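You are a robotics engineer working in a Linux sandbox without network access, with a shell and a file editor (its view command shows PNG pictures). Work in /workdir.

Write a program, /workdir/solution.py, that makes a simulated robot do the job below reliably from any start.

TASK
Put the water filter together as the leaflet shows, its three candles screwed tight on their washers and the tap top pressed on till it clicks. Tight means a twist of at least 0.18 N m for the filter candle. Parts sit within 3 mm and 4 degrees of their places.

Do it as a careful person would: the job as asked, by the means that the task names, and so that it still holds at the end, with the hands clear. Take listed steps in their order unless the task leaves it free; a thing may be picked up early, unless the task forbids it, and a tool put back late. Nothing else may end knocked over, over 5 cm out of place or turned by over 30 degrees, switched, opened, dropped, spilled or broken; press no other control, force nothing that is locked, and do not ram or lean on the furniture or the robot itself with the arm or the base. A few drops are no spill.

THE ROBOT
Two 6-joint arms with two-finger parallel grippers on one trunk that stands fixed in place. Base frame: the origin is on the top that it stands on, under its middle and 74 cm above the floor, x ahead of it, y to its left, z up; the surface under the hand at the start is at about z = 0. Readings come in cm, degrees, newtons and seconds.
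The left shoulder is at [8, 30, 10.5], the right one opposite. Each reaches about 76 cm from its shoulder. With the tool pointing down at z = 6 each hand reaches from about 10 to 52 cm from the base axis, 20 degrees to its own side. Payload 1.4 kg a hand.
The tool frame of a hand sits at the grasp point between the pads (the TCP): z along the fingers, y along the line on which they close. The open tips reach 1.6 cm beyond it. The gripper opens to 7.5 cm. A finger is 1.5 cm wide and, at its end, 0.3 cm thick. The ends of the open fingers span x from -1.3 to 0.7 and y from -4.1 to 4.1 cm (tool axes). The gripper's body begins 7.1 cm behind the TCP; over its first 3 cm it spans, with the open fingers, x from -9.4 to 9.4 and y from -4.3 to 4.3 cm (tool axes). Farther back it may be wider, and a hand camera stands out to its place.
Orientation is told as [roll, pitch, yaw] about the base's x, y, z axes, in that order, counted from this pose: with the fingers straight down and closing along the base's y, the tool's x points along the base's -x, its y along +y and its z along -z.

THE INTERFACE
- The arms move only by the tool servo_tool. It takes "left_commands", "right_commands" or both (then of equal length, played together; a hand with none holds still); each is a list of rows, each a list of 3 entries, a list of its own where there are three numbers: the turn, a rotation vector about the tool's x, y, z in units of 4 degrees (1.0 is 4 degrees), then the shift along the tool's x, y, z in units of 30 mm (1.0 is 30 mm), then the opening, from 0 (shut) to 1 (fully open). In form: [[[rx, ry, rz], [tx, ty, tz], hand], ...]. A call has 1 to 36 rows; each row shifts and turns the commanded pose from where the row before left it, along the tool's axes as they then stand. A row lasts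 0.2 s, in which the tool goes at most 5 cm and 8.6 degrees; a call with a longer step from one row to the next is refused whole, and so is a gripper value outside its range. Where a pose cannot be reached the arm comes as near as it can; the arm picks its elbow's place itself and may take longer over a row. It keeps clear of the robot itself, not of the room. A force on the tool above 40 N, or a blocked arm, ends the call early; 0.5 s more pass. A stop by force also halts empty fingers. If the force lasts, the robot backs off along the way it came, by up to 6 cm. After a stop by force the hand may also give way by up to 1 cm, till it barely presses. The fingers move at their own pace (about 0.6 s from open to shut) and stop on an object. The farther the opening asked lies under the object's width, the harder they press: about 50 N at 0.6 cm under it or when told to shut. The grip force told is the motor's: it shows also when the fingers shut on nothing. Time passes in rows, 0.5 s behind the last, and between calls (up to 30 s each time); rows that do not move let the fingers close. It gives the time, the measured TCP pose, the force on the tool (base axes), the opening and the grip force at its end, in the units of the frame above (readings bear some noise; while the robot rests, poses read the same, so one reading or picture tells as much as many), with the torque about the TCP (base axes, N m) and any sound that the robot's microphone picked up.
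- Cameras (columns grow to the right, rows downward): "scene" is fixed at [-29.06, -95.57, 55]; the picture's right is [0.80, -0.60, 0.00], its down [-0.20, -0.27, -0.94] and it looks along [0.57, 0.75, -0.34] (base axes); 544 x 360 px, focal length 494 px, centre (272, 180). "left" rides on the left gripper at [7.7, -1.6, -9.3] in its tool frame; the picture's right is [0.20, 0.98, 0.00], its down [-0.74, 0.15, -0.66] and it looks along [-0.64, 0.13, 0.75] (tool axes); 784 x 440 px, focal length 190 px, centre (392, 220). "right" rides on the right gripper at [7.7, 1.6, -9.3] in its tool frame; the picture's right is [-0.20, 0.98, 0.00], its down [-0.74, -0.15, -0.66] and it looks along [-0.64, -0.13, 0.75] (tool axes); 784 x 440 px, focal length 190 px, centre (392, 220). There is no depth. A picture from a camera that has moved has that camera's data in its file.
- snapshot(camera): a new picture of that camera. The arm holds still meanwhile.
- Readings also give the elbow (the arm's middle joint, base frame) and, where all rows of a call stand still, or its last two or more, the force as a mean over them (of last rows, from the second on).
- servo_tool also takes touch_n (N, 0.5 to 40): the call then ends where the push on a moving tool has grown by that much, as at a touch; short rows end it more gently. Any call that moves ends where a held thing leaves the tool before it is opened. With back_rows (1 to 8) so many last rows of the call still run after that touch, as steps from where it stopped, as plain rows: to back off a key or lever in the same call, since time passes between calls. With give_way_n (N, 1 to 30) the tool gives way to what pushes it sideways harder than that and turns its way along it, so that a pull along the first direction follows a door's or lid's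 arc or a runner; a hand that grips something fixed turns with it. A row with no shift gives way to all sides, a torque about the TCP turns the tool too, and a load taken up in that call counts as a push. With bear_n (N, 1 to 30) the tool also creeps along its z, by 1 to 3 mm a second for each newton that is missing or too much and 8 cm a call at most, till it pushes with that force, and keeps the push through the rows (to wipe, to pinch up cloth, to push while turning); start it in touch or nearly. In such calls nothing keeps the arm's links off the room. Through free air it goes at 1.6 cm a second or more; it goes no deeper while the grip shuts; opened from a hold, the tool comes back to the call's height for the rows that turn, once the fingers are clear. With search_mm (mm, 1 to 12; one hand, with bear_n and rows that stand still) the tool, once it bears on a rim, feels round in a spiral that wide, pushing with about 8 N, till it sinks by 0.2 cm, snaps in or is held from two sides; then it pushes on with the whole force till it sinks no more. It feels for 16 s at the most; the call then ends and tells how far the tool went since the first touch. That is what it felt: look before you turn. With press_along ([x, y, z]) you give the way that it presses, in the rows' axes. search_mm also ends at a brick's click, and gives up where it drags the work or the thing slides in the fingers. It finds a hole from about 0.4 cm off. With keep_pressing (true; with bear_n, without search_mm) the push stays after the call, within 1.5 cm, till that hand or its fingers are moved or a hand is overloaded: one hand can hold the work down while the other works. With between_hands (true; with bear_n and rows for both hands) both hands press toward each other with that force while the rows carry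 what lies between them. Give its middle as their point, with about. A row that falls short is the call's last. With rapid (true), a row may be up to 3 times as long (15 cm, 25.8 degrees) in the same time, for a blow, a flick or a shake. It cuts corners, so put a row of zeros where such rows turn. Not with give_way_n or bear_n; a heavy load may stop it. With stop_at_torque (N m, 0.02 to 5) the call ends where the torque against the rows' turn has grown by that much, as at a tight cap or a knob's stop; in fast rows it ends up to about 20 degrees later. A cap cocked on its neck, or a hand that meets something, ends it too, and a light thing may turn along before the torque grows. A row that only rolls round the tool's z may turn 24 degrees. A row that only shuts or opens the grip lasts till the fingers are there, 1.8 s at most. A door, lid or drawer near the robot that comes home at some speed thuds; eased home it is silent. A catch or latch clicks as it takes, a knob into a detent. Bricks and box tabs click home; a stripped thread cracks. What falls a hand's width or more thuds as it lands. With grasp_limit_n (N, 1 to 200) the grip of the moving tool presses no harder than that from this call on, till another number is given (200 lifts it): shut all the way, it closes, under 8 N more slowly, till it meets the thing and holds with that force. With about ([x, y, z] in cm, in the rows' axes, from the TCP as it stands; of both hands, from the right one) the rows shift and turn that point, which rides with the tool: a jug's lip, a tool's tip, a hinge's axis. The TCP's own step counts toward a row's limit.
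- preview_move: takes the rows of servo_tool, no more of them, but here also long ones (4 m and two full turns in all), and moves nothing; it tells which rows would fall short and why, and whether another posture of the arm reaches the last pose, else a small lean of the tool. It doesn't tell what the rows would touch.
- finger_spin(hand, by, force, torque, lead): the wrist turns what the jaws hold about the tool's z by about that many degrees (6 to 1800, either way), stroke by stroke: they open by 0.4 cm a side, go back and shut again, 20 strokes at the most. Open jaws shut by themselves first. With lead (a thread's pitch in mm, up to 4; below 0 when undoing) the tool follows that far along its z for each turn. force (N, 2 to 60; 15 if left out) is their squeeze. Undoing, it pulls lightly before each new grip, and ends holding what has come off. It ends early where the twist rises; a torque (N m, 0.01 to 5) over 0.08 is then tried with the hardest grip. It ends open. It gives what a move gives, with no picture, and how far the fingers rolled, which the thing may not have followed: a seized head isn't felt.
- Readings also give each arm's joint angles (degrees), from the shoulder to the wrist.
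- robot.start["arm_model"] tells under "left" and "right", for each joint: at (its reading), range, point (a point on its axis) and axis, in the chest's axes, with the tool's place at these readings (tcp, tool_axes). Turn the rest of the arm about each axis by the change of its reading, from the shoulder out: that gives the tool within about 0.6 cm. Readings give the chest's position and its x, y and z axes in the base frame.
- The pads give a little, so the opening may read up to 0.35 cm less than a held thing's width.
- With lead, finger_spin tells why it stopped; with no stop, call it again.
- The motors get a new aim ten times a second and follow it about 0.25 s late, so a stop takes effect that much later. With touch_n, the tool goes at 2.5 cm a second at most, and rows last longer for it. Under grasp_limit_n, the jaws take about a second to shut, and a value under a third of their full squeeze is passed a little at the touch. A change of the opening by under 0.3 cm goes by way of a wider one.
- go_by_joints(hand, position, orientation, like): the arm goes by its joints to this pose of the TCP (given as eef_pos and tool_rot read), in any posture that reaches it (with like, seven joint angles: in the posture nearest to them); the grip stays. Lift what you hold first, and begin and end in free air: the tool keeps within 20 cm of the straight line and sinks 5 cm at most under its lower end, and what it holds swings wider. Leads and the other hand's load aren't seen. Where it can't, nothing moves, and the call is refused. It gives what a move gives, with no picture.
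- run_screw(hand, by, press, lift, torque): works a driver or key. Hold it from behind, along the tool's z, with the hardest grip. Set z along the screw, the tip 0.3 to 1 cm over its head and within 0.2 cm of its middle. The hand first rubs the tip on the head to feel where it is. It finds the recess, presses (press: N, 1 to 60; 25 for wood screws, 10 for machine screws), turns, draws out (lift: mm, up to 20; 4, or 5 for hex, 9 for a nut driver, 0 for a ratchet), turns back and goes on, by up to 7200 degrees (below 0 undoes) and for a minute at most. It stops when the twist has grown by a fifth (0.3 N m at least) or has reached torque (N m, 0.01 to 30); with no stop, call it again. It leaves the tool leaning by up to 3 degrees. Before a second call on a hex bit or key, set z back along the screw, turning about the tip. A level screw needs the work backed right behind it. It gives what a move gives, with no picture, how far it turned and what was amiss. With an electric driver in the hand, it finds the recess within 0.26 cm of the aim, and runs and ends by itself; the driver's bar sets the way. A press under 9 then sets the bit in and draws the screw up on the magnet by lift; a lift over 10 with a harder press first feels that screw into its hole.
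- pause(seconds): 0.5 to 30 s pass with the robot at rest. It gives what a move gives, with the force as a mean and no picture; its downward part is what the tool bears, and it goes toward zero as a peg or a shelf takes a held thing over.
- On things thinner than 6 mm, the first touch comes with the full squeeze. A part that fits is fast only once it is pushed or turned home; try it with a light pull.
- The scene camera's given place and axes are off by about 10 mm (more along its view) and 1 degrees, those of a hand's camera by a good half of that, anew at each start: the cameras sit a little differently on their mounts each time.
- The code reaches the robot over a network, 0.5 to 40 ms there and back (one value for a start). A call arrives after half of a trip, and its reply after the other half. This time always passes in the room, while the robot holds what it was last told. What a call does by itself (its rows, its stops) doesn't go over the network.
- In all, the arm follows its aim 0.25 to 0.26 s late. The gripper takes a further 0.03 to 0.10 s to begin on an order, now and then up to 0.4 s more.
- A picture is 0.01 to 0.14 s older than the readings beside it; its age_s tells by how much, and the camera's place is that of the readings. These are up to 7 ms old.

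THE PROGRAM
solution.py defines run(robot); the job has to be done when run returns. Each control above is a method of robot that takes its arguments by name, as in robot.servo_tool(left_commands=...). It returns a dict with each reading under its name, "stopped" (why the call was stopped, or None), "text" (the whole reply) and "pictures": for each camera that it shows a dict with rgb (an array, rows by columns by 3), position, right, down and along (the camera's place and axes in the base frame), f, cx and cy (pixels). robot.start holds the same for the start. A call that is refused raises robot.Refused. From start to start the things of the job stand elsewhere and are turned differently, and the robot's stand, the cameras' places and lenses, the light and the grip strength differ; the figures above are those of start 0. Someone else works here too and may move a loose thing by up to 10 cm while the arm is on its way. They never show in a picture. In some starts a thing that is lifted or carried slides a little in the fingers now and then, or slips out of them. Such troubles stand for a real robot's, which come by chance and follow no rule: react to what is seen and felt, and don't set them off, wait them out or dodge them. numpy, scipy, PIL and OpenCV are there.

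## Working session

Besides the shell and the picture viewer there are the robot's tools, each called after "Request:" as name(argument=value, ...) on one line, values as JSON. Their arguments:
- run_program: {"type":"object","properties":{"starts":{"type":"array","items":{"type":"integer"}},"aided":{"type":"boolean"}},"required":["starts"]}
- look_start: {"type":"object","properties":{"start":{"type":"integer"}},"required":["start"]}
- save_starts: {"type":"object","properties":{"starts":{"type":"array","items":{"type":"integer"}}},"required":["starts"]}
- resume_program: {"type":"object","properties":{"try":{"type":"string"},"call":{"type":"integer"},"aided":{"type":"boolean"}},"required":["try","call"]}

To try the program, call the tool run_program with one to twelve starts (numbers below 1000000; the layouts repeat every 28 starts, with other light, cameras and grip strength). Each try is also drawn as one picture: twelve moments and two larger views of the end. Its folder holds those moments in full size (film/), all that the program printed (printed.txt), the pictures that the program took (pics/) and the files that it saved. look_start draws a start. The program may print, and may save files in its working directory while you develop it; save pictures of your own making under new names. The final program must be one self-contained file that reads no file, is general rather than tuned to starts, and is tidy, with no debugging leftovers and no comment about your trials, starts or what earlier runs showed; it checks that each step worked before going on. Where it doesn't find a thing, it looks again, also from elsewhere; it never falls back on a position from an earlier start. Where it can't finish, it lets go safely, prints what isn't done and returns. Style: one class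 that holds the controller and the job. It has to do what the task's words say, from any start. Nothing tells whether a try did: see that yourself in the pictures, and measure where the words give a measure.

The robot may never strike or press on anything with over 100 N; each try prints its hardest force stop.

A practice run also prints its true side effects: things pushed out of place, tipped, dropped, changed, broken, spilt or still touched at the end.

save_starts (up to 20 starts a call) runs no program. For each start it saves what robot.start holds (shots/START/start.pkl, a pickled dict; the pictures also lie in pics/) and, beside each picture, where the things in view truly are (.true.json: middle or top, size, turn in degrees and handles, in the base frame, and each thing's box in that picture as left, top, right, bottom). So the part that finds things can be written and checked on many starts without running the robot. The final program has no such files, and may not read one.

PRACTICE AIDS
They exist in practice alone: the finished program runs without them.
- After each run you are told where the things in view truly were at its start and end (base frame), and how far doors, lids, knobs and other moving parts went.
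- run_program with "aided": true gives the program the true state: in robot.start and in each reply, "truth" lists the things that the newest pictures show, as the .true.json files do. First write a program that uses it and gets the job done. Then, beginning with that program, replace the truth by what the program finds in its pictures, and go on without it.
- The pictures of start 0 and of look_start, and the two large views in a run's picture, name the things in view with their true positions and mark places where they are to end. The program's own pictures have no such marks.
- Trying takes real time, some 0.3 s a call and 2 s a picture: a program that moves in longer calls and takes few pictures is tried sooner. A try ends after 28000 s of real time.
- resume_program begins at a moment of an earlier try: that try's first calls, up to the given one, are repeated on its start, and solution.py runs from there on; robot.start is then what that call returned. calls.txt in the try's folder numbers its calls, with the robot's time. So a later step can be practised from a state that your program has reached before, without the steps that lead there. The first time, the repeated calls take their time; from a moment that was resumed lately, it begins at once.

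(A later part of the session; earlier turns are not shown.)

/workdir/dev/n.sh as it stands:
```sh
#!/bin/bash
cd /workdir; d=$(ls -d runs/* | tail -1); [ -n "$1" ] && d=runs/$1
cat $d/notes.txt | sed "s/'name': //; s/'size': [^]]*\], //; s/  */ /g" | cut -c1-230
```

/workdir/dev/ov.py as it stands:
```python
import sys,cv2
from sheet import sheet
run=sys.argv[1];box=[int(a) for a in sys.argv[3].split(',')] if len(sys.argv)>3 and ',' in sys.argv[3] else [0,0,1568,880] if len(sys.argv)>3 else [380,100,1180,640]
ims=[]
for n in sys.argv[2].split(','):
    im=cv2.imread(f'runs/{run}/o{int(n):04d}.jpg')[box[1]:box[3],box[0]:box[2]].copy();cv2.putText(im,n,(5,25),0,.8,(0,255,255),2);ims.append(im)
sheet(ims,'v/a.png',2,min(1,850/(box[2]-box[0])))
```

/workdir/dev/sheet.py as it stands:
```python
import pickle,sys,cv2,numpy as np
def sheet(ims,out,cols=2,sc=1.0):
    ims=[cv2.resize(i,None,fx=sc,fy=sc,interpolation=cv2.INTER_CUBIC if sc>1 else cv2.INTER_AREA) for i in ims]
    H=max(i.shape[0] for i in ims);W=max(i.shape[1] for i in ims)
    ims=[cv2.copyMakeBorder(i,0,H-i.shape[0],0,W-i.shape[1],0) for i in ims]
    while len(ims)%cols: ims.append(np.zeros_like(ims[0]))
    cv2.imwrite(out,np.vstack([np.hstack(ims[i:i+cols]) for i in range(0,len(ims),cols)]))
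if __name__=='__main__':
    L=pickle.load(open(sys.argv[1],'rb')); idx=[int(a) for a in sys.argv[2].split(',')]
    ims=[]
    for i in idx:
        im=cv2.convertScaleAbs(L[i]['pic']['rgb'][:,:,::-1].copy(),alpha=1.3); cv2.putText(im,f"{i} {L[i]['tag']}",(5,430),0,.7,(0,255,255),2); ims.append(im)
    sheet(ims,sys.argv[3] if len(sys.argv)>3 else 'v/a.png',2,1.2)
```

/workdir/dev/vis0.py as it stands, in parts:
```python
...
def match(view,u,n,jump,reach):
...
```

```bash
cd /workdir; cat > dev/s.sh <<'E'
#!/bin/bash
# summary of setbacks for a batch
cd /workdir; for d in runs/$1_*; do echo "== $d $(tail -1 $d/printed.txt | cut -c1-100)"; grep -E "${2:-SETBACK|MOVED|STOPPED [^N]}" $d/notes.txt | grep -v "STOPPED.*torque" | sed "s/'//g" | cut -c1-200; done
E
chmod +x dev/s.sh; dev/s.sh 021; grep -E "STEP|plan" runs/021_start3/notes.txt
```

```text
== runs/021_start0 GAVE UP the deck is not where it was
457 SETBACK the deck is not where it was [fit, insert, line_up, confirm]
463 SETBACK the deck is not where it was [fit, insert, line_up, confirm]
469 SETBACK the deck is not where it was [fit, insert, line_up, confirm]
475 SETBACK the deck is not where it was [fit, insert, line_up, confirm]
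481 SETBACK the deck is not where it was [fit, insert, line_up, confirm]
487 SETBACK the deck is not where it was [fit, insert, line_up, confirm]
493 SETBACK the deck is not where it was [fit, insert, line_up, confirm]
== runs/021_start1 GAVE UP the tank is not where it was
74 SETBACK the base is not where it was [fit, hover, come_near, confirm]
497 SETBACK the tank is not where it was [fit, hover, come_near, confirm]
505 SETBACK the tank is not where it was [fit, hover, come_near, confirm]
509 SETBACK the tank is not where it was [fit, hover, come_near, confirm]
513 SETBACK the tank is not where it was [fit, hover, come_near, confirm]
517 SETBACK the tank is not where it was [fit, hover, come_near, confirm]
521 SETBACK the tank is not where it was [fit, hover, come_near, confirm]
525 SETBACK the tank is not where it was [fit, hover, come_near, confirm]
== runs/021_start2 GAVE UP the tank is not where it was
75 servo_tool HEARD None STOPPED stopped in row 11 (left hand): the held thing left the tool; the commanded pose is now the measured one
75 SETBACK the deck has slipped out of the fingers [fit, hover, come_near, go, play]
88 SETBACK the deck has slipped out of the fingers [fit, fetch, pick, settle, slide, play]
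504 SETBACK the tank is not where it was [fit, insert, line_up, confirm]
508 SETBACK the tank is not where it was [fit, hover, come_near, confirm]
512 SETBACK the tank is not where it was [fit, hover, come_near, confirm]
521 SETBACK the tank is not where it was [fit, insert, line_up, confirm]
525 SETBACK the tank is not where it was [fit, hover, come_near, confirm]
529 SETBACK the tank is not where it was [fit, hover, come_near, confirm]
533 SETBACK the tank is not where it was [fit, hover, come_near, confirm]
== runs/021_start3 done
77 SETBACK the base is not where it was [fit, hover, come_near, confirm]
== runs/021_start4 GAVE UP the deck is not where it was
187 SETBACK no free path for the left hand [screw_down, come_near, go]
283 SETBACK no free path for the left hand [screw_down, come_near, go]
467 SETBACK the deck is not where it was [fit, hover, come_near, confirm]
471 SETBACK the deck is not where it was [fit, hover, come_near, confirm]
475 SETBACK the deck is not where it was [fit, hover, come_near, confirm]
479 SETBACK the deck is not where it was [fit, hover, come_near, confirm]
483 SETBACK the deck is not where it was [fit, hover, come_near, confirm]
487 SETBACK the deck is not where it was [fit, hover, come_near, confirm]
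491 SETBACK the deck is not where it was [fit, hover, come_near, confirm]
== runs/021_start5 GAVE UP the tank is not where it was
95 SETBACK the fingers missed the washer [fit, fetch, pick]
106 SETBACK the fingers missed the washer [fit, fetch, pick]
139 SETBACK the fingers missed the washer [fit, fetch, pick]
503 SETBACK the tank is not where it was [fit, hover, come_near, confirm]
507 SETBACK the tank is not where it was [fit, hover, come_near, confirm]
511 SETBACK the tank is not where it was [fit, hover, come_near, confirm]
515 SETBACK the tank is not where it was [fit, hover, come_near, confirm]
519 SETBACK the tank is not where it was [fit, hover, come_near, confirm]
523 SETBACK the tank is not where it was [fit, hover, come_near, confirm]
527 SETBACK the tank is not where it was [fit, hover, come_near, confirm]
16 STEP seal t 32.2 cpu 6
16 plan seal [18.5  6.1 -0. ] left 1.76 tilt 36 yaw -90 
39 STEP tap top t 64.5 cpu 8
39 plan tap top [13.1  1.3 -0. ] left 1.76 tilt 32 yaw -60 
63 STEP deck t 89.5 cpu 11
63 plan deck [28.7 45.3 -0. ] left 1.89 tilt 24 yaw 50 
90 STEP washer t 118.9 cpu 13
90 plan washer [ 30.2 -13.7  -0. ] left 1.8 tilt 24 yaw -60 
112 STEP washer t 142.9 cpu 15
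112 plan washer [31.3 -4.5 -0. ] left 1.7 tilt 28 yaw -50 
136 STEP washer t 169.9 cpu 18
136 plan washer [19.9 17.5 -0. ] left 1.42 tilt 24 yaw 40 
156 STEP candle t 196.3 cpu 20
156 plan candle [31.3 27.2  0. ] left 1.74 tilt 40 yaw 20 
250 STEP candle t 338.4 cpu 28
250 plan candle [11.6 15.3  0. ] left 1.58 tilt 36 yaw -20 
339 STEP candle t 478.6 cpu 34
339 plan candle [19.  25.8  0. ] right 1.69 tilt 52 yaw 80 
443 STEP tank t 640.3 cpu 40
443 plan tank [60.8 35.6 -0. ] left 1.69 tilt 52 yaw 0 
467 STEP lid t 669.5 cpu 42
467 plan lid [ 18.1 -12.6   0.1] left 1.79 tilt 40 yaw -70 
486 STEP strainer t 691.8 cpu 44
486 plan strainer [49.2 -3.8  0. ] left 1.69 tilt 44 yaw -10 
506 STEP cap t 716.8 cpu 47
506 plan cap [ 51.  -16.3   0. ] left 1.49 tilt 48 yaw -40 
```

```bash
cd /workdir && dev/n.sh 021_start0 | awk '$1>=432 && $1<=464'; dev/n.sh 021_start1 | awk '$1>=460 && $1<=506';  python3 dev/ov.py 021_start0 447,451,455,457 all
```

```text
434 servo_tool HEARD None STOPPED stopped in row 4 (left hand): the torque grew by the amount asked; the commanded pose is now the measured one
434 swing 10 -0.16 [0.0, 2.3, -0.2] (-130.0, 17.2, 0) (26.0, 0)
435 swing 7 0.54 [-0.7, -2.9, 0.9] (-132.0, 17.2, 0) (25.0, 0)
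436 swing 4 0.21 [0.6, -1.1, 0.4] (-133.0, 17.2, 0) (25.0, 0)
437 swing 1 0.38 [0.2, -1.9, 0.4] (-133.0, 17.2, 0) (25.0, 0)
438 swing -2 0.39 [1.2, -2.9, 0.4] (-135.0, 17.2, 0) (24.0, 0)
441 look left candle n81 sh0.78 col0.97 sur5 ok; candle n45 sh0.55 col0.92 sur7 BAD
441 stroke 1102.4538027762985 [-4.18 0.01 1.9 ]
441 STEP tank t 610.5 cpu 40
441 plan tank [58. 31.4 -0. ] left 1.66 tilt 56 yaw 10 
443 look left 
445 look left 
447 look left tank n57 sh0.82 col0.99 sur1 ok
451 shut 0.39 50.1 [-0.3, 0.7, 1.4] [([58.5, 31.2, 5.6], 0)]
453 look left tank n80 sh0.91 col1.00 sur8 ok
455 look left tank n79 sh0.79 col0.90 sur3 ok; candle n28 sh0.25 col0.77 sur1 BAD
457 look left deck n20 sh0.40 col1.00 sur0 BAD; tank n60 sh0.82 col0.97 sur3 ok; candle n56 sh0.44 col0.78 sur1 BAD; candle n117 sh0.44 col0.86 sur2 BAD; candle n62 sh0.48 col0.86 sur1 BAD
457 SETBACK the deck is not where it was ['fit', 'insert', 'line_up', 'confirm']
459 look left tank n59 sh0.78 col0.96 sur2 ok; candle n73 sh0.50 col0.87 sur1 BAD; candle n59 sh0.56 col0.87 sur1 BAD
461 look left tank n79 sh0.87 col0.91 sur1 ok; candle n28 sh0.19 col0.76 sur1 BAD
463 look left deck n23 sh0.41 col0.92 sur0 BAD; tank n58 sh0.82 col0.97 sur0 ok; candle n58 sh0.49 col0.78 sur0 BAD; candle n117 sh0.41 col0.85 sur1 BAD; candle n60 sh0.48 col0.85 sur1 BAD
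463 SETBACK the deck is not where it was ['fit', 'insert', 'line_up', 'confirm']
460 look left 
462 look left 
464 look left tank n64 sh0.78 col0.99 sur1 ok
468 shut 0.37 52.8 [3.5, 1.9, 0.7] [([59.2, 60.7, 5.6], 0)]
470 look left tank n90 sh0.82 col1.00 sur7 ok
472 look left candle n16 sh0.58 col0.90 sur1 BAD; tank n90 sh0.71 col0.98 sur3 ok
474 look left candle n69 sh0.57 col0.85 sur0 BAD; candle n34 sh0.33 col0.70 sur0 BAD; deck n22 sh0.59 col1.00 sur0 m5:1.00 BAD; tank n69 sh0.70 col1.00 sur1 ok; candle n76 sh0.40 col0.88 sur0 BAD
474 hover tank est [-0.4 -0.08 0.97] [-0.7 1.3 -0.3] sig [0.07 0.07 0.06] true [-0.22 0.08 0.7 ] 2 0 F [0.5, 1.2, 0.9]
475 hover tank est [-0.27 -0.01 1.04] [-0.6 1. 0.3] sig [0.08 0.08 0.06] true [-0.11 -0. 0.9 ] 1 0 F [-0.5, -0.2, -3.2]
476 hover tank est [-0.13 -0. 1.2 ] [-0.4 0.6 0.1] sig [0.08 0.08 0.07] true [-0.01 0.02 1.1 ] 1 0 F [0.8, 1.2, -0.9]
478 lower tank est [-0.06 -0.01 0.33] [-0.2 0.2 0.1] sig [0.09 0.09 0.08] true [-0.01 0.02 0.3 ] 1 0 F [0.5, 0.0, -0.3] 0.32 0
479 lower tank est [-0.09 0.02 0.01] [ 0.3 -0.2 0.2] sig [0.09 0.09 0.08] true [ 0.01 -0.08 -0. ] 0 0 F [-0.2, 0.6, 0.4] -0.35 0
483 look left candle n73 sh0.60 col0.88 sur0 BAD; candle n29 sh0.65 col0.52 sur1 BAD; candle n72 sh0.53 col0.87 sur0 BAD
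483 seated tank est [-0.05 0.06 -0.02] [-0.3 -0.1 -0. ] sig [0.1 0.08 0.07] true [-0.11 -0. -0. ] 0 0 F [0.3, -0.2, -0.2]
483 STEP lid t 680.0 cpu 42
483 plan lid [22.2 9.8 0. ] left 1.75 tilt 44 yaw -50 
485 look left base n21 sh0.44 col1.00 sur8 BAD
487 look left lid n130 sh0.73 col0.99 sur1 ok
489 look left strainer n47 sh0.41 col0.99 sur4 BAD; lid n71 sh0.87 col0.97 sur0 ok
493 shut 0.36 53.1 [0.1, 0.6, 0.2] [([21.8, 9.2, 1.5], 1)]
495 look left lid n80 sh0.82 col0.98 sur9 ok
497 look left base n8 sh0.00 col0.00 sur0 m7:0.00 BAD; deck n16 sh0.32 col0.98 sur1 BAD; lid n77 sh0.86 col0.98 sur1 ok; tank n57 sh0.38 col1.00 sur0 BAD; candle n67 sh0.57 col0.88 sur1 BAD
497 SETBACK the tank is not where it was ['fit', 'hover', 'come_near', 'confirm']
499 look left candle n13 sh0.56 col0.87 sur0 BAD; base n9 sh0.62 col0.00 sur0 m8:0.55 BAD; deck n26 sh0.56 col0.97 sur1 BAD; lid n78 sh0.82 col0.97 sur0 ok; tank n54 sh0.30 col0.89 sur0 BAD; candle n81 sh0.38 col0.90 sur1 BAD
501 look left candle n29 sh0.59 col0.90 sur1 BAD; base n125 sh0.57 col0.97 sur2 m8:0.40 BAD; lid n80 sh0.81 col0.96 sur1 ok; tank n9 sh0.00 col0.89 sur0 BAD; candle n26 sh0.47 col0.85 sur0 BAD
503 look left candle n21 sh0.48 col0.77 sur1 BAD; candle n43 sh0.42 col0.80 sur1 BAD; lid n80 sh0.82 col0.97 sur0 ok; tank n55 sh0.57 col1.00 sur1 BAD; candle n46 sh0.33 col0.84 sur2 BAD
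505 look left base n8 sh0.00 col0.00 sur0 m7:0.00 BAD; deck n17 sh0.21 col1.00 sur0 BAD; lid n78 sh0.91 col0.98 sur0 ok; tank n56 sh0.38 col0.96 sur1 BAD; candle n68 sh0.53 col0.90 sur1 BAD
505 SETBACK the tank is not where it was ['fit', 'hover', 'come_near', 'confirm'][ WARN:0@0.017] global loadsave.cpp:275 findDecoder imread_('runs/021_start0/o0451.jpg'): can't open/read file: check file path/integrity
Traceback (most recent call last):
  File "/workdir/dev/ov.py", line 6, in <module>
    im=cv2.imread(f'runs/{run}/o{int(n):04d}.jpg')[box[1]:box[3],box[0]:box[2]].copy();cv2.putText(im,n,(5,25),0,.8,(0,255,255),2);ims.append(im)
       ~~~~~~~~~~~~~~~~~~~~~~~~~~~~~~~~~~~~~~~~~~~^^^^^^^^^^^^^^^^^^^^^^^^^^^^^
TypeError: 'NoneType' object is not subscriptable
```

```bash
cd /workdir && cat > dev/ov.py <<'E'
import sys,cv2
from sheet import sheet
# ov.py RUN n1,n2,RUN2:n3 [all|box]
run=sys.argv[1];box=[int(a) for a in sys.argv[3].split(',')] if len(sys.argv)>3 and ',' in sys.argv[3] else [0,0,1568,880] if len(sys.argv)>3 else [380,100,1180,640]
ims=[]
for n in sys.argv[2].split(','):
    if ':' in n: run,n=n.split(':')
    im=cv2.imread(f'runs/{run}/o{int(n):04d}.jpg')[box[1]:box[3],box[0]:box[2]].copy();cv2.putText(im,run[4:]+' '+n,(5,25),0,.8,(0,255,255),2);ims.append(im)
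sheet(ims,'v/a.png',2,min(1,900/(box[2]-box[0])))
E
python3 dev/ov.py 021_start0 447,453,455,457,021_start1:483,497 200,0,1368,700
```

```text
(no output)
```

View /workdir/v/a.png

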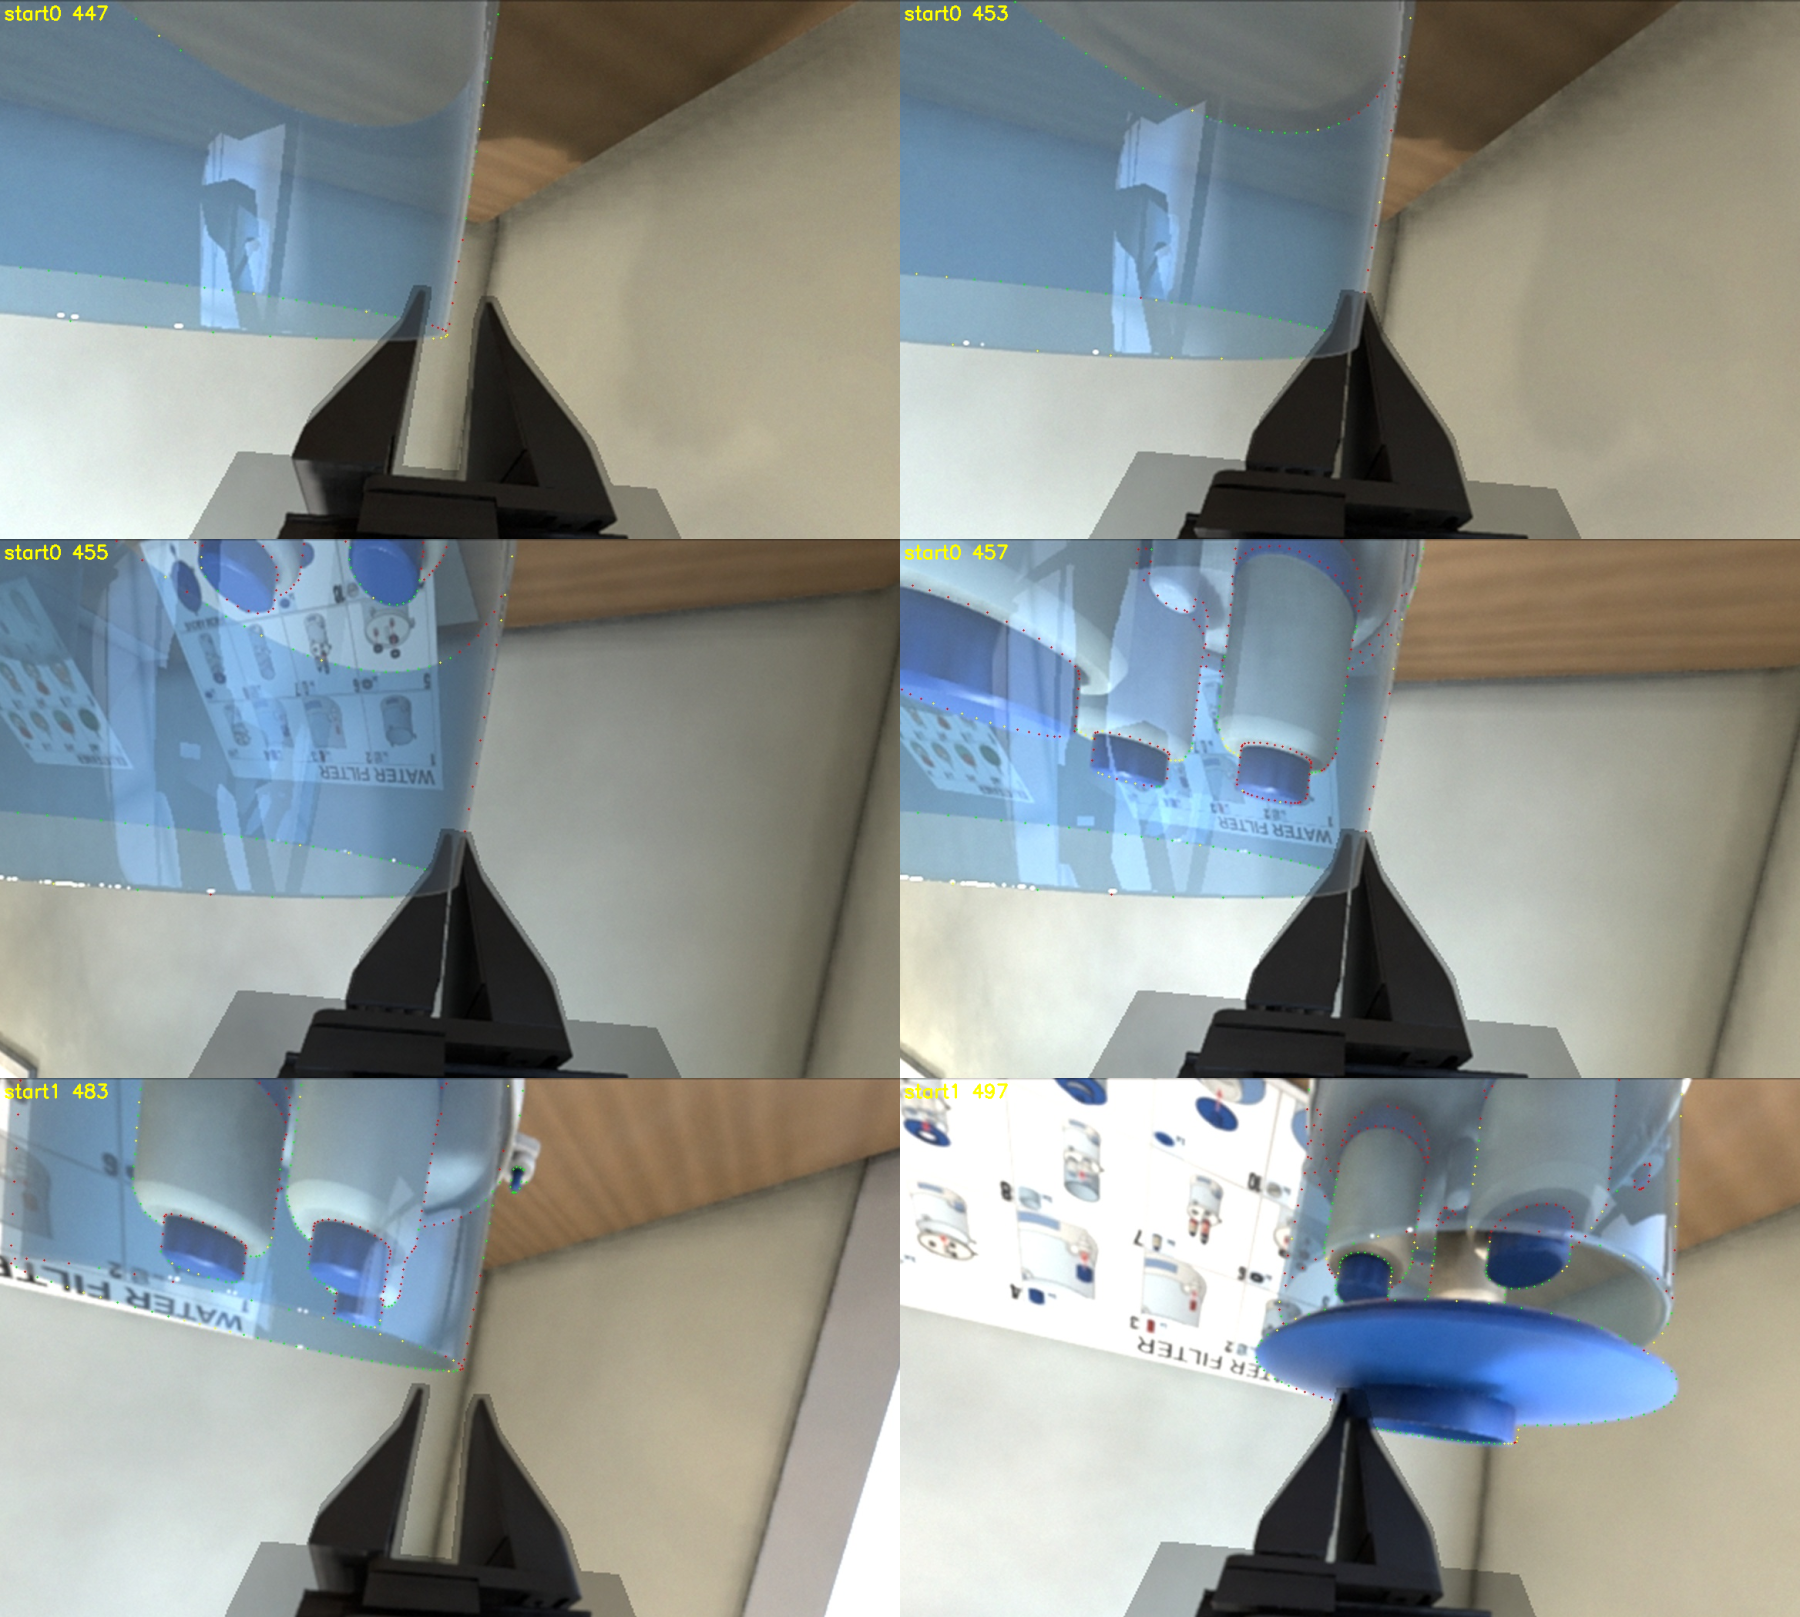

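```bash
cd /workdir && dev/n.sh 021_start2 | awk '$1>=64 && $1<=112'; echo; dev/n.sh 021_start5 | awk '$1>=86 && $1<=150'; echo; dev/n.sh 021_start4 | awk '$1>=176 && $1<=196';  dev/n.sh 021_start1 | awk '$1>=70 && $1<=78'; dev/n.sh 021_start3 | awk '$1>=75 && $1<=80'; python3 dev/ov.py 021_start1 74,021_start3:77,021_start5:92,97,021_start2:77,90 200,0,1368,700
```

```text
66 look left 
68 look left deck n175 sh0.81 col1.00 sur1 m97:0.73 ok
70 look left deck n173 sh0.85 col1.00 sur0 m97:0.76 ok
72 shut 1.35 51.8 [-0.4, 0.3, -0.3] [([25.6, 45.6, 2.1], 0)]
74 look left deck n183 sh0.81 col0.99 sur0 m104:0.82 ok
75 servo_tool HEARD None STOPPED stopped in row 11 (left hand): the held thing left the tool; the commanded pose is now the measured one
75 SETBACK the deck has slipped out of the fingers ['fit', 'hover', 'come_near', 'go', 'play']
78 look left 
78 plan deck [34.4 40.2 0. ] left 1.88 tilt 24 yaw 0 
80 look left cap n15 sh0.75 col0.14 sur0 BAD
82 look left deck n172 sh0.94 col1.00 sur3 m96:0.95 ok
84 look left deck n174 sh0.91 col1.00 sur1 m95:0.90 ok; candle n110 sh0.77 col0.97 sur1 ok; tank n18 sh0.55 col0.89 sur2 BAD
87 shut 1.32 52.0 [0.3, 0.8, 0.5] [([34.6, 40.6, 2.1], 0)]
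88 SETBACK the deck has slipped out of the fingers ['fit', 'fetch', 'pick', 'settle', 'slide', 'play']
91 look left deck n171 sh0.93 col1.00 sur0 m93:0.91 ok
91 plan deck [33.8 40.1 -0. ] left 1.88 tilt 24 yaw 0 
93 look left deck n172 sh0.91 col1.00 sur2 m97:0.90 ok
95 look left deck n178 sh0.89 col1.00 sur0 m99:0.86 ok; candle n108 sh0.77 col0.97 sur1 ok
98 shut 1.32 52.1 [-0.6, 0.2, -0.1] [([34.2, 40.5, 2.1], 0)]
100 look left deck n183 sh0.87 col1.00 sur0 m102:0.84 ok; candle n87 sh0.94 col0.98 sur1 ok
102 look left deck n149 sh0.85 col1.00 sur0 m100:0.86 ok
104 look left deck n147 sh0.86 col1.00 sur0 m95:0.87 ok
104 hover deck est [-0.04 0.06 1.48] [ 0.4 1. -0.1] sig [0.04 0.03 0.04] true [0.01 0.11 1.1 ] 1 0 F [1.4, -0.2, -0.2]
105 lower deck est [-0.03 -0.01 0.19] [ 0.1 0.4 -0.1] sig [0.06 0.05 0.06] true [0.01 0.01 0. ] 1 0 F [1.3, -0.9, -0.8] 0.5 0
106 lower deck est [ 0.01 -0.01 0.06] [-0.3 -0.7 -0.1] sig [0.06 0.06 0.06] true [0.01 0.01 0. ] 0 0 F [1.4, -1.3, 2.8] -0.35 0
110 look left deck n117 sh0.90 col1.00 sur0 m55:0.97 ok
110 seated deck est [-0.01 0.02 -0.02] [-0.1 0. -0.1] sig [0.06 0.04 0.06] true [0.01 0.11 0. ] 0 0 F [-0.3, -0.2, -0.6]
110 STEP washer t 151.1 cpu 16
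110 plan washer [23.5 26.9 -0. ] left 1.77 tilt 24 yaw 30 
112 look left 

87 look left deck n120 sh0.95 col1.00 sur0 m61:0.99 ok
87 seated deck est [-0.01 -0. 0.01] [ 0. -0.2 0.1] sig [0.06 0.04 0.05] true [ 0.21 -0.03 0. ] 0 0 F [-1.8, -0.3, -1.6]
87 STEP washer t 112.0 cpu 14
87 plan washer [ 23.3 -11.1 -0. ] left 1.77 tilt 28 yaw -80 
89 look left base n67 sh0.60 col0.95 sur2 BAD
91 look left base n47 sh0.76 col0.00 sur2 BAD; candle n71 sh0.70 col0.99 sur0 ok; washer n33 sh1.00 col0.97 sur1 ok
93 look left candle n39 sh0.67 col0.93 sur0 ok; washer n32 sh0.98 col0.92 sur0 ok
95 shut 0.0 44.7 [-0.5, 0.9, 2.5] [([24.0, -11.3, 0.4], 0)]
95 SETBACK the fingers missed the washer ['fit', 'fetch', 'pick']
98 look left candle n85 sh0.82 col0.98 sur1 ok; washer n29 sh0.96 col0.97 sur0 ok
98 plan washer [18.2 3.9 -0. ] left 1.77 tilt 28 yaw -80 
100 look left lid n48 sh0.58 col0.95 sur2 BAD; tap top n32 sh1.00 col0.93 sur0 ok
102 look left candle n58 sh0.82 col0.90 sur2 ok; tap top n24 sh0.86 col0.79 sur3 ok; washer n33 sh0.98 col0.94 sur1 ok
104 look left candle n42 sh0.76 col0.89 sur0 ok; tap top n11 sh1.00 col0.53 sur0 BAD; washer n31 sh0.93 col0.88 sur1 ok; washer n13 sh1.00 col1.00 sur0 ok
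106 shut 0.0 45.6 [0.5, -0.2, 0.8] [([19.6, 3.8, 0.4], 0)]
106 SETBACK the fingers missed the washer ['fit', 'fetch', 'pick']
109 look left deck n22 sh0.53 col1.00 sur0 BAD; candle n41 sh1.00 col0.98 sur0 ok; tap top n39 sh0.97 col0.95 sur0 ok; washer n41 sh0.95 col0.95 sur0 ok
109 plan washer [ 23.3 -11.5 -0. ] left 1.77 tilt 28 yaw -90 
111 look left 
113 look left candle n68 sh0.78 col0.98 sur1 ok; washer n33 sh1.00 col0.97 sur1 ok
115 look left candle n54 sh0.54 col0.96 sur1 BAD; washer n31 sh0.97 col0.91 sur0 ok
118 shut 3.39 59.0 [0.8, -1.4, 1.9] [([24.2, -11.4, 0.4], 1)]
120 look left candle n69 sh0.77 col0.96 sur1 ok; washer n38 sh1.00 col0.84 sur9 ok
122 look left deck n112 sh0.96 col1.00 sur1 m71:0.96 ok; washer n39 sh0.97 col0.96 sur1 ok
124 look left deck n117 sh0.92 col1.00 sur0 m73:0.91 ok; base n19 sh1.00 col0.00 sur1 m17:1.00 BAD; washer n38 sh0.96 col0.97 sur0 ok
124 hover washer est [-0.07 0.03 1.93] [ 0.7 0.2 -0.3] sig [0.03 0.06 0.04] true [-0.11 0.04 1.8 ] 1 0 F [1.7, -2.7, 1.8]
125 lower washer est [-0.08 -0.01 1.57] [-0.9 0.2 -0. ] sig [0.06 0.07 0.06] true [-0.05 -0.04 1.6 ] 0 0 F [-1.0, -0.4, 3.3] 0.7 0
126 lower washer est [ 0.04 -0.01 0.63] [0.2 0.1 0.1] sig [0.06 0.08 0.07] true [-0.03 0.06 0.5 ] 1 0 F [-2.2, 1.4, -2.6] 0.7 0.3
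127 lower washer est [ 0.04 -0.03 0.02] [-0.2 0.1 0.1] sig [0.07 0.08 0.08] true [-0.03 0.06 -0. ] 0 0 F [0.5, -1.4, 1.7] -0.35 0
131 look left deck n122 sh0.92 col1.00 sur2 m65:0.97 ok; washer n33 sh1.00 col0.97 sur0 ok
131 seated washer est [ 0.03 -0.04 0.02] [-0.2 0.2 -0. ] sig [0.04 0.14 0.11] true [-0.03 0.06 -0. ] 0 0 F [-1.9, 1.9, -2.2]
131 STEP washer t 163.9 cpu 20
131 plan washer [18.7 3.5 0. ] left 1.72 tilt 32 yaw -70 
133 look left tap top n29 sh0.97 col0.96 sur1 ok
135 look left deck n23 sh0.28 col1.00 sur2 BAD; candle n27 sh1.00 col0.98 sur1 ok; washer n47 sh0.97 col0.94 sur1 ok
137 look left deck n14 sh0.52 col1.00 sur1 BAD; candle n28 sh0.98 col1.00 sur1 ok; washer n30 sh0.97 col0.82 sur1 ok
139 shut 0.0 43.0 [0.7, 0.3, 1.4] [([21.0, 3.2, 0.4], 0)]
139 SETBACK the fingers missed the washer ['fit', 'fetch', 'pick']
142 look left deck n27 sh0.31 col1.00 sur4 BAD; candle n77 sh0.91 col0.96 sur0 ok; tap top n30 sh0.81 col0.97 sur1 ok; washer n51 sh0.97 col0.94 sur0 ok
142 plan washer [13.7 13.5 0. ] left 1.66 tilt 28 yaw 0 
144 look left strainer n27 sh0.47 col1.00 sur1 BAD; washer n17 sh1.00 col0.85 sur1 ok; washer n48 sh0.99 col0.90 sur1 ok; candle n101 sh0.82 col0.94 sur2 ok
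146 look left strainer n28 sh0.42 col1.00 sur1 BAD; washer n19 sh1.00 col0.82 sur1 ok; washer n47 sh0.97 col0.83 sur1 ok; candle n72 sh0.77 col0.89 sur2 ok
148 shut 3.37 59.4 [0.8, -0.6, 1.0] [([14.4, 13.9, 0.4], 1)]
150 look left washer n17 sh1.00 col0.86 sur0 ok; washer n40 sh1.00 col0.86 sur7 ok; candle n97 sh0.86 col0.94 sur1 ok

177 look left deck n48 sh0.89 col1.00 sur1 m15:0.93 ok; candle n99 sh0.71 col0.93 sur1 ok; washer n13 sh1.00 col1.00 sur1 ok
179 look left deck n45 sh0.89 col0.99 sur1 m16:0.97 ok; candle n99 sh0.72 col0.93 sur0 ok; washer n13 sh1.00 col0.99 sur1 ok; washer n15 sh1.00 col1.00 sur1 ok
179 hover candle est [-0.14 -0.14 0.55] [-0.6 1.2 -0. ] sig [0.05 0.04 0.04] true [-0.13 -0.17 0.5 ] 1 0 F [1.3, -0.7, 0.0]
180 hover candle est [-0.13 -0.12 0.64] [-0.5 0.9 0. ] sig [0.06 0.05 0.05] true [-0.13 -0.17 0.6 ] 1 0 F [1.0, 1.2, -2.4]
181 hover candle est [-0.12 -0.02 0.81] [0. 0.4 0.1] sig [0.07 0.06 0.06] true [-0.13 -0.17 0.8 ] 0 0 F [0.3, -0.4, -0.3]
183 lower candle est [ 0.03 0.03 -0.03] [ 0. -0.4 -0.1] sig [0.08 0.07 0.07] true [-0.05 -0.11 0. ] 0 0 F [0.6, 0.7, 1.0] -0.35 0
187 look left base n8 sh0.55 col1.00 sur0 m7:0.60 BAD; candle n103 sh0.80 col0.98 sur0 ok
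187 seated candle est [ 0.03 0.01 -0.09] [-0.2 0.5 0. ] sig [0.12 0.07 0.1 ] true [-0.02 0.03 0. ] 0 0 F [0.5, 0.8, 0.4]
187 SETBACK no free path for the left hand ['screw_down', 'come_near', 'go']
189 look left 
191 look left candle n83 sh0.93 col0.97 sur3 ok
194 swing -70 0.04 [-2.0, -0.1, -0.2] (-173.0, 17.7, 0) (-90.0, 0)
196 swing 50 -0.01 [-0.8, 2.3, -0.6] (-173.0, 17.7, 0) (-90.0, 0)
70 shut 1.3 53.3 [-0.3, 0.3, 0.2] [([31.7, 70.6, 2.1], 0)]
72 look left deck n166 sh0.88 col0.99 sur1 m80:0.86 ok
74 look left base n48 sh0.42 col1.00 sur2 m16:0.79 BAD; deck n137 sh0.89 col0.99 sur0 m64:0.93 ok
74 SETBACK the base is not where it was ['fit', 'hover', 'come_near', 'confirm']
76 look left candle n11 sh0.53 col0.95 sur1 BAD; deck n146 sh0.89 col0.99 sur0 m75:0.95 ok
78 look left base n49 sh0.50 col1.00 sur2 m17:0.77 BAD; deck n138 sh0.91 col0.99 sur0 m66:0.96 ok
75 look left deck n168 sh0.84 col0.99 sur0 m83:0.85 ok
77 look left base n22 sh0.40 col1.00 sur2 m8:0.22 BAD; deck n144 sh0.95 col1.00 sur0 m77:0.92 ok
77 SETBACK the base is not where it was ['fit', 'hover', 'come_near', 'confirm']
79 look left deck n146 sh0.96 col1.00 sur0 m79:0.93 ok[ WARN:0@0.027] global loadsave.cpp:275 findDecoder imread_('runs/021_start5/o0092.jpg'): can't open/read file: check file path/integrity
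Traceback (most recent call last):
  File "/workdir/dev/ov.py", line 8, in <module>
    im=cv2.imread(f'runs/{run}/o{int(n):04d}.jpg')[box[1]:box[3],box[0]:box[2]].copy();cv2.putText(im,run[4:]+' '+n,(5,25),0,.8,(0,255,255),2);ims.append(im)
       ~~~~~~~~~~~~~~~~~~~~~~~~~~~~~~~~~~~~~~~~~~~^^^^^^^^^^^^^^^^^^^^^^^^^^^^^
TypeError: 'NoneType' object is not subscriptable
```

View /workdir/v/a.png

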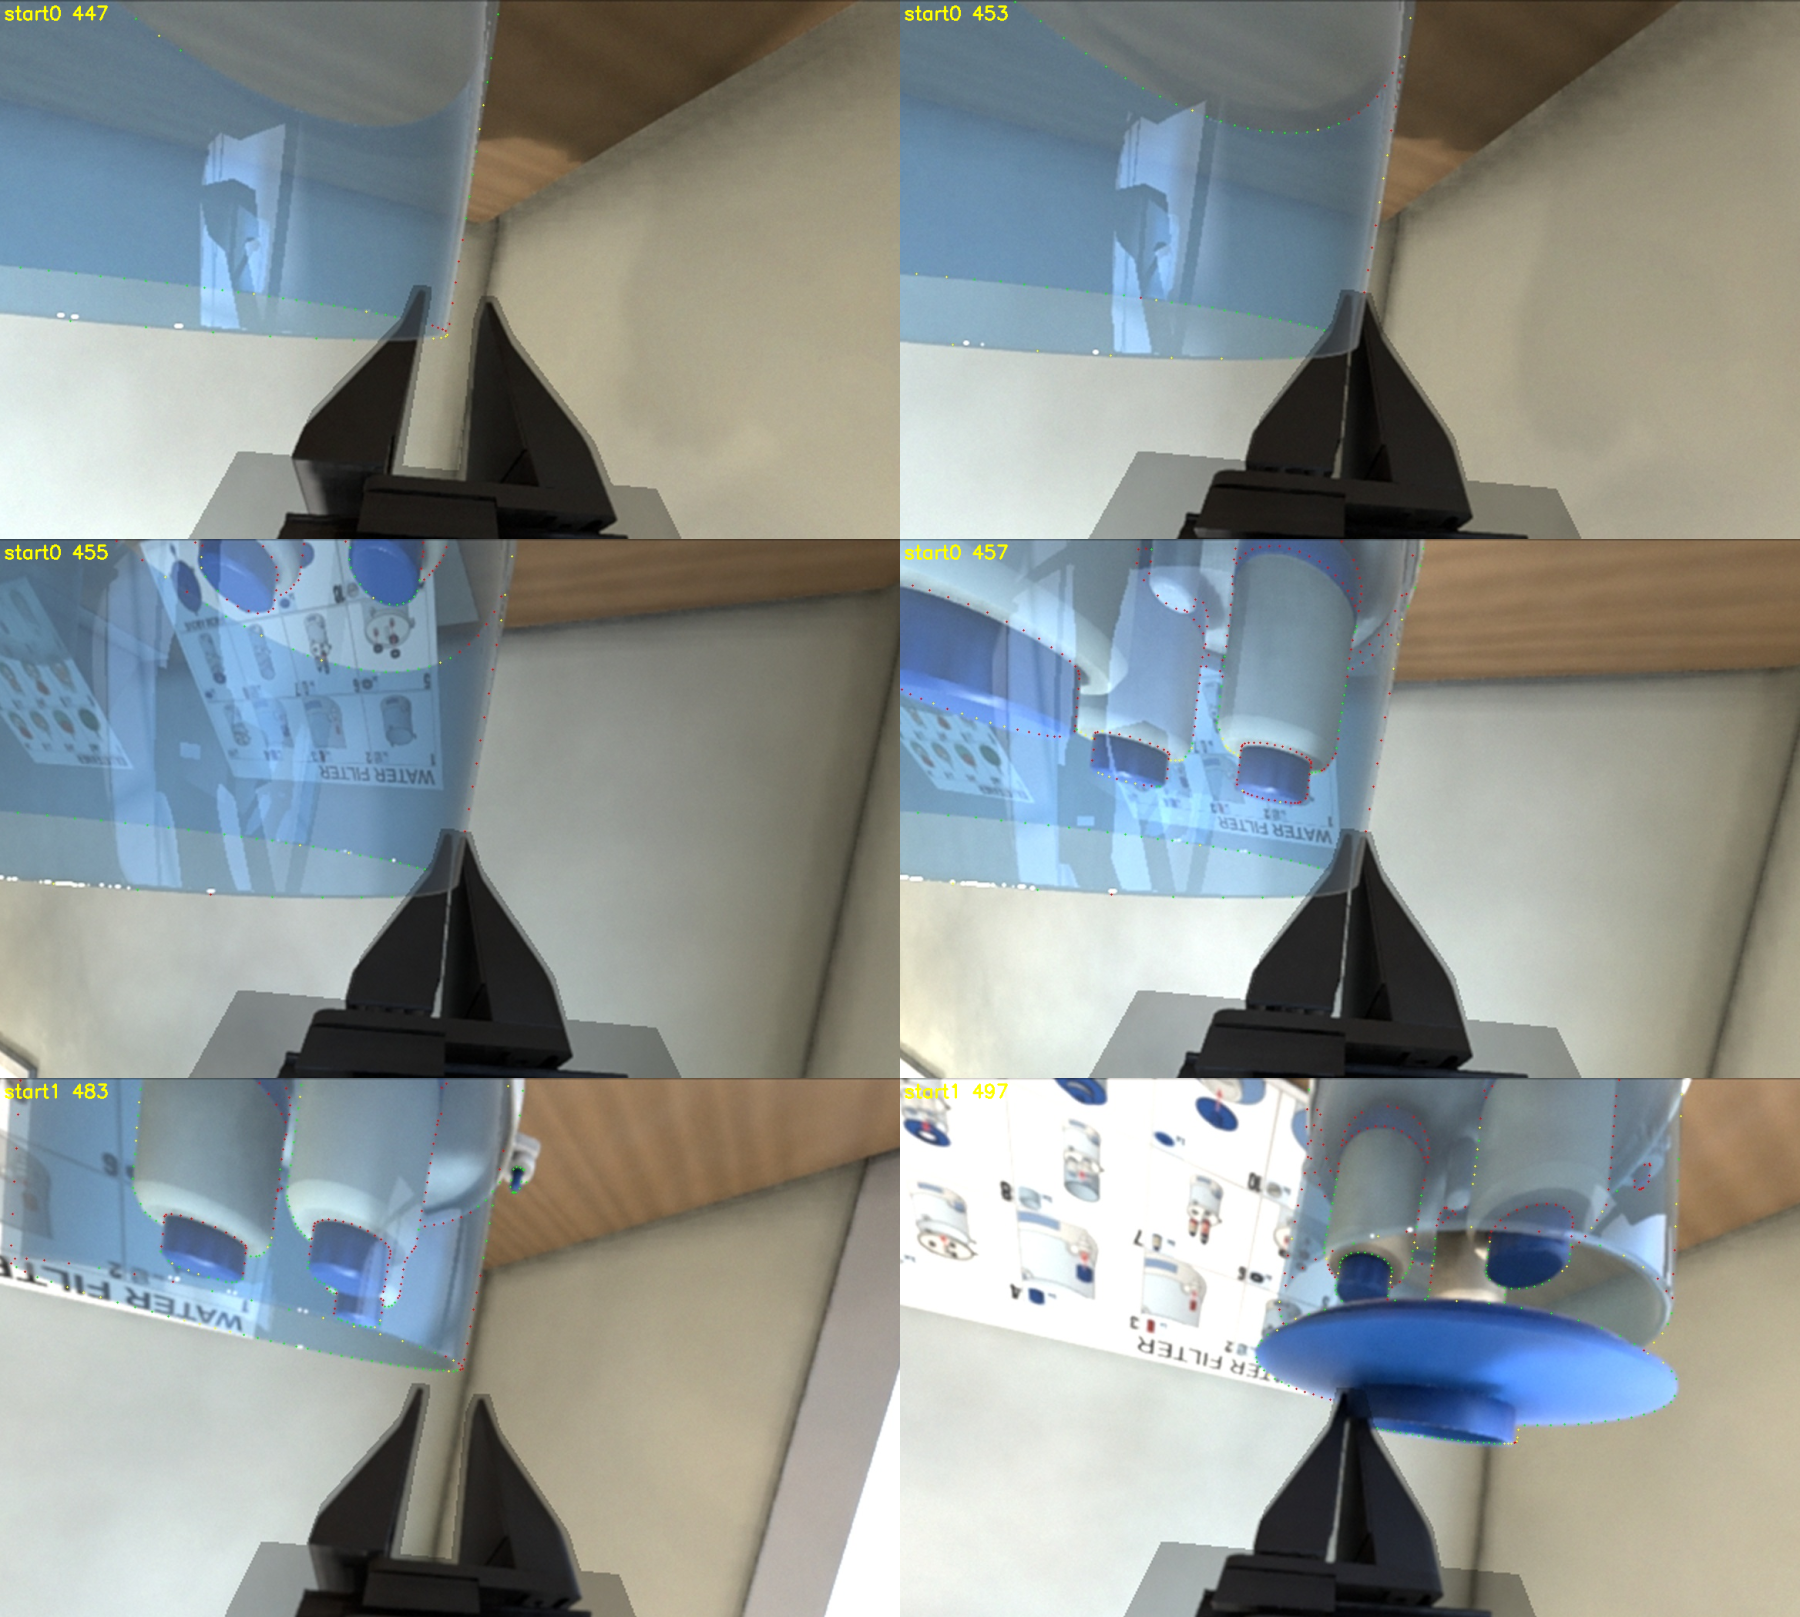

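```bash
cd /workdir && cat > dev/tw.py <<'E'
import sys,re,glob
for d in sorted(glob.glob(f'runs/{sys.argv[1]}_*')):
    L=open(d+'/notes.txt').read().split('\n');blocks=[];cur=None
    for l in L:
        if 'STEP' in l:
            cur=[] if 'candle' in l else None
            if cur is not None: blocks.append(cur)
        elif cur is not None: cur.append(l)
    for b in blocks:
        out=[];stop=False
        for l in b:
            if 'torque grew' in l: stop=True
            m=re.match(r'\d+ swing (\S+) (\S+) \[.*\] (?:\((\S+), (\S+), \S+\)|None) (?:\((\S+), |None)',l)
            if m: out.append(f"{'!' if stop else ''}{m[1]}:{float(m[2]):.2f}/{m[3] and int(float(m[3]))}/{m[5] and int(float(m[5]))}");stop=False
            m=re.match(r'\d+ stroke (\S+) \[(.*)\]',l)
            if m: out.append(f"|{float(m[1]):.0f} z{m[2].split()[-1]}|")
        print(d[9:],sum('|' in o for o in out),' '.join(out[-int(sys.argv[2]):]))
E
python3 dev/tw.py 021 12
```

```text
start0 11 -40:0.04/-140/30 -70:0.03/-171/30 -90:0.04/169/30 20:-0.02/177/30 |1100 z1.9| -10:0.14/147/29 !-14:-0.12/144/31 -17:0.23/143/30 -20:0.57/141/30 -23:0.39/140/29 -26:0.45/138/27 |1146 z1.88|
start0 10 -30:0.00/67/28 -60:0.02/37/28 -90:0.05/7/28 30:0.04/10/28 |1080 z1.92| 0:0.03/-19/27 !-8:-0.12/-28/29 -11:0.11/-30/27 -14:0.42/-32/27 -17:0.44/-34/25 -20:0.64/-35/25 |1130 z1.92|
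start0 10 -10:0.01/-28/25 -40:0.01/-58/25 -70:0.07/-89/25 -100:0.00/-119/25 20:0.00/-119/25 |1080 z1.9| !10:-0.16/-130/26 7:0.54/-132/25 4:0.21/-133/25 1:0.38/-133/25 -2:0.39/-135/24 |1102 z1.9|
start1 10 20:0.04/-31/-87 -10:0.04/-61/-87 -40:0.02/-91/-87 80:-0.08/-91/-87 |1080 z1.87| !70:-0.10/-101/-85 67:0.12/-103/-86 64:0.22/-105/-86 61:0.34/-106/-86 58:0.37/-107/-87 55:0.62/-109/-88 |1105 z1.87|
start1 10 -40:0.00/-111/-88 70:-0.02/-111/-88 |990 z1.9| 40:0.05/-140/-88 10:-0.02/-170/-88 -20:0.02/159/-88 !-30:-0.08/149/-87 -33:0.17/148/-88 -36:0.64/146/-88 -39:0.47/143/-90 -42:0.38/142/-91 |1102 z1.89|
start1 12 10:0.03/-29/-90 -20:0.07/-59/-90 -30:0.01/-69/-90 70:-0.02/-69/-90 |1100 z1.88| 40:0.15/-99/-90 !35:-0.19/-105/-91 32:0.23/-106/-92 29:0.32/-108/-94 26:0.40/-109/-95 23:0.46/-111/-96 |1147 z1.87|
start2 10 0:0.04/-43/30 -30:0.08/-73/30 -60:0.06/-103/30 -90:-0.03/-133/30 30:-0.03/-133/30 |1080 z1.89| !23:-0.02/-141/31 20:0.17/-143/30 17:0.57/-145/30 14:0.47/-148/29 11:0.64/-151/27 |1099 z1.88|
start2 10 -20:0.06/74/27 -50:0.07/44/27 -80:0.04/13/27 40:0.01/13/27 |1080 z1.93| !30:-0.13/4/28 27:0.13/2/27 24:0.24/0/27 21:0.32/-1/27 18:0.39/-2/27 15:0.43/-3/27 |1105 z1.91|
start2 11 0:0.01/155/27 -30:-0.04/124/27 -60:0.05/94/27 -80:0.09/75/27 30:-0.02/75/27 |1100 z1.89| !27:-0.21/71/29 24:0.32/70/28 21:0.34/67/26 18:0.53/65/24 15:0.45/65/24 |1115 z1.91|
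start3 10 0:0.07/-46/152 -30:0.06/-76/152 -60:0.03/-107/152 -90:-0.02/-136/152 30:0.00/-136/152 |1080 z1.88| !7:-0.12/-159/153 4:0.22/-161/152 1:0.62/-163/152 -2:0.66/-166/150 -5:0.53/-169/149 |1115 z1.88|
start3 10 10:0.00/-10/149 -20:0.03/-40/149 -50:0.06/-71/149 -80:0.04/-100/149 40:-0.04/-100/149 |1080 z1.91| !28:-0.06/-112/150 25:0.12/-114/149 22:0.53/-117/148 19:0.34/-118/148 16:0.34/-120/147 |1104 z1.88|
start3 10 -90:0.01/-149/147 30:-0.03/-149/147 |1080 z1.9| !23:0.02/-157/148 20:0.37/-159/147 17:0.16/-162/147 14:0.31/-165/146 11:0.18/-167/144 8:0.29/-169/143 5:0.43/-171/141 2:0.55/-173/140 |1108 z1.91|
start4 10 20:0.02/37/-90 -10:0.05/8/-91 -40:0.03/-23/-91 -70:0.06/-53/-91 50:0.01/-53/-91 |1080 z1.87| !41:-0.12/-61/-89 38:0.17/-63/-90 35:0.28/-64/-91 32:0.26/-65/-91 29:0.43/-66/-91 |1101 z1.88|
start4 10 0:0.06/-149/-90 -30:0.05/-179/-90 -60:0.04/151/-90 60:-0.03/151/-90 |1080 z1.88| !50:-0.11/141/-89 47:0.14/139/-90 44:0.22/137/-90 41:0.34/135/-90 38:0.35/135/-90 35:0.57/135/-90 |1105 z1.88|
start4 10 -60:0.10/-114/-90 50:0.02/-114/-90 |990 z1.9| 20:0.02/-143/-90 -10:0.00/-173/-90 -40:0.01/157/-90 !-54:-0.19/142/-89 -57:0.24/140/-90 -60:0.32/138/-90 -63:0.31/138/-90 -66:0.23/137/-91 |1106 z1.9|
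start5 10 -70:0.08/73/-90 -100:0.04/43/-90 20:-0.02/52/-89 |1080 z1.95| -10:0.01/23/-90 -40:0.02/-8/-89 !-68:-0.05/-36/-89 -71:0.41/-38/-90 -74:0.37/-38/-90 -77:0.52/-39/-90 -80:0.31/-40/-90 |1180 z1.88|
start5 10 -30:0.08/140/-90 -60:0.00/110/-90 -90:0.07/80/-90 30:-0.02/86/-90 |1080 z1.95| 0:0.03/57/-90 !-29:0.09/27/-90 -32:0.34/25/-90 -35:0.40/23/-91 -38:0.45/20/-92 -41:0.35/17/-95 |1151 z1.95|
start5 10 -10:0.05/136/-94 -40:0.03/106/-94 -70:0.05/75/-94 -100:0.01/45/-94 20:0.00/45/-94 |1080 z1.91| !-5:-0.04/19/-94 -8:0.15/18/-95 -11:0.46/15/-95 -14:0.27/13/-96 -17:0.49/11/-98 |1117 z1.9|
```

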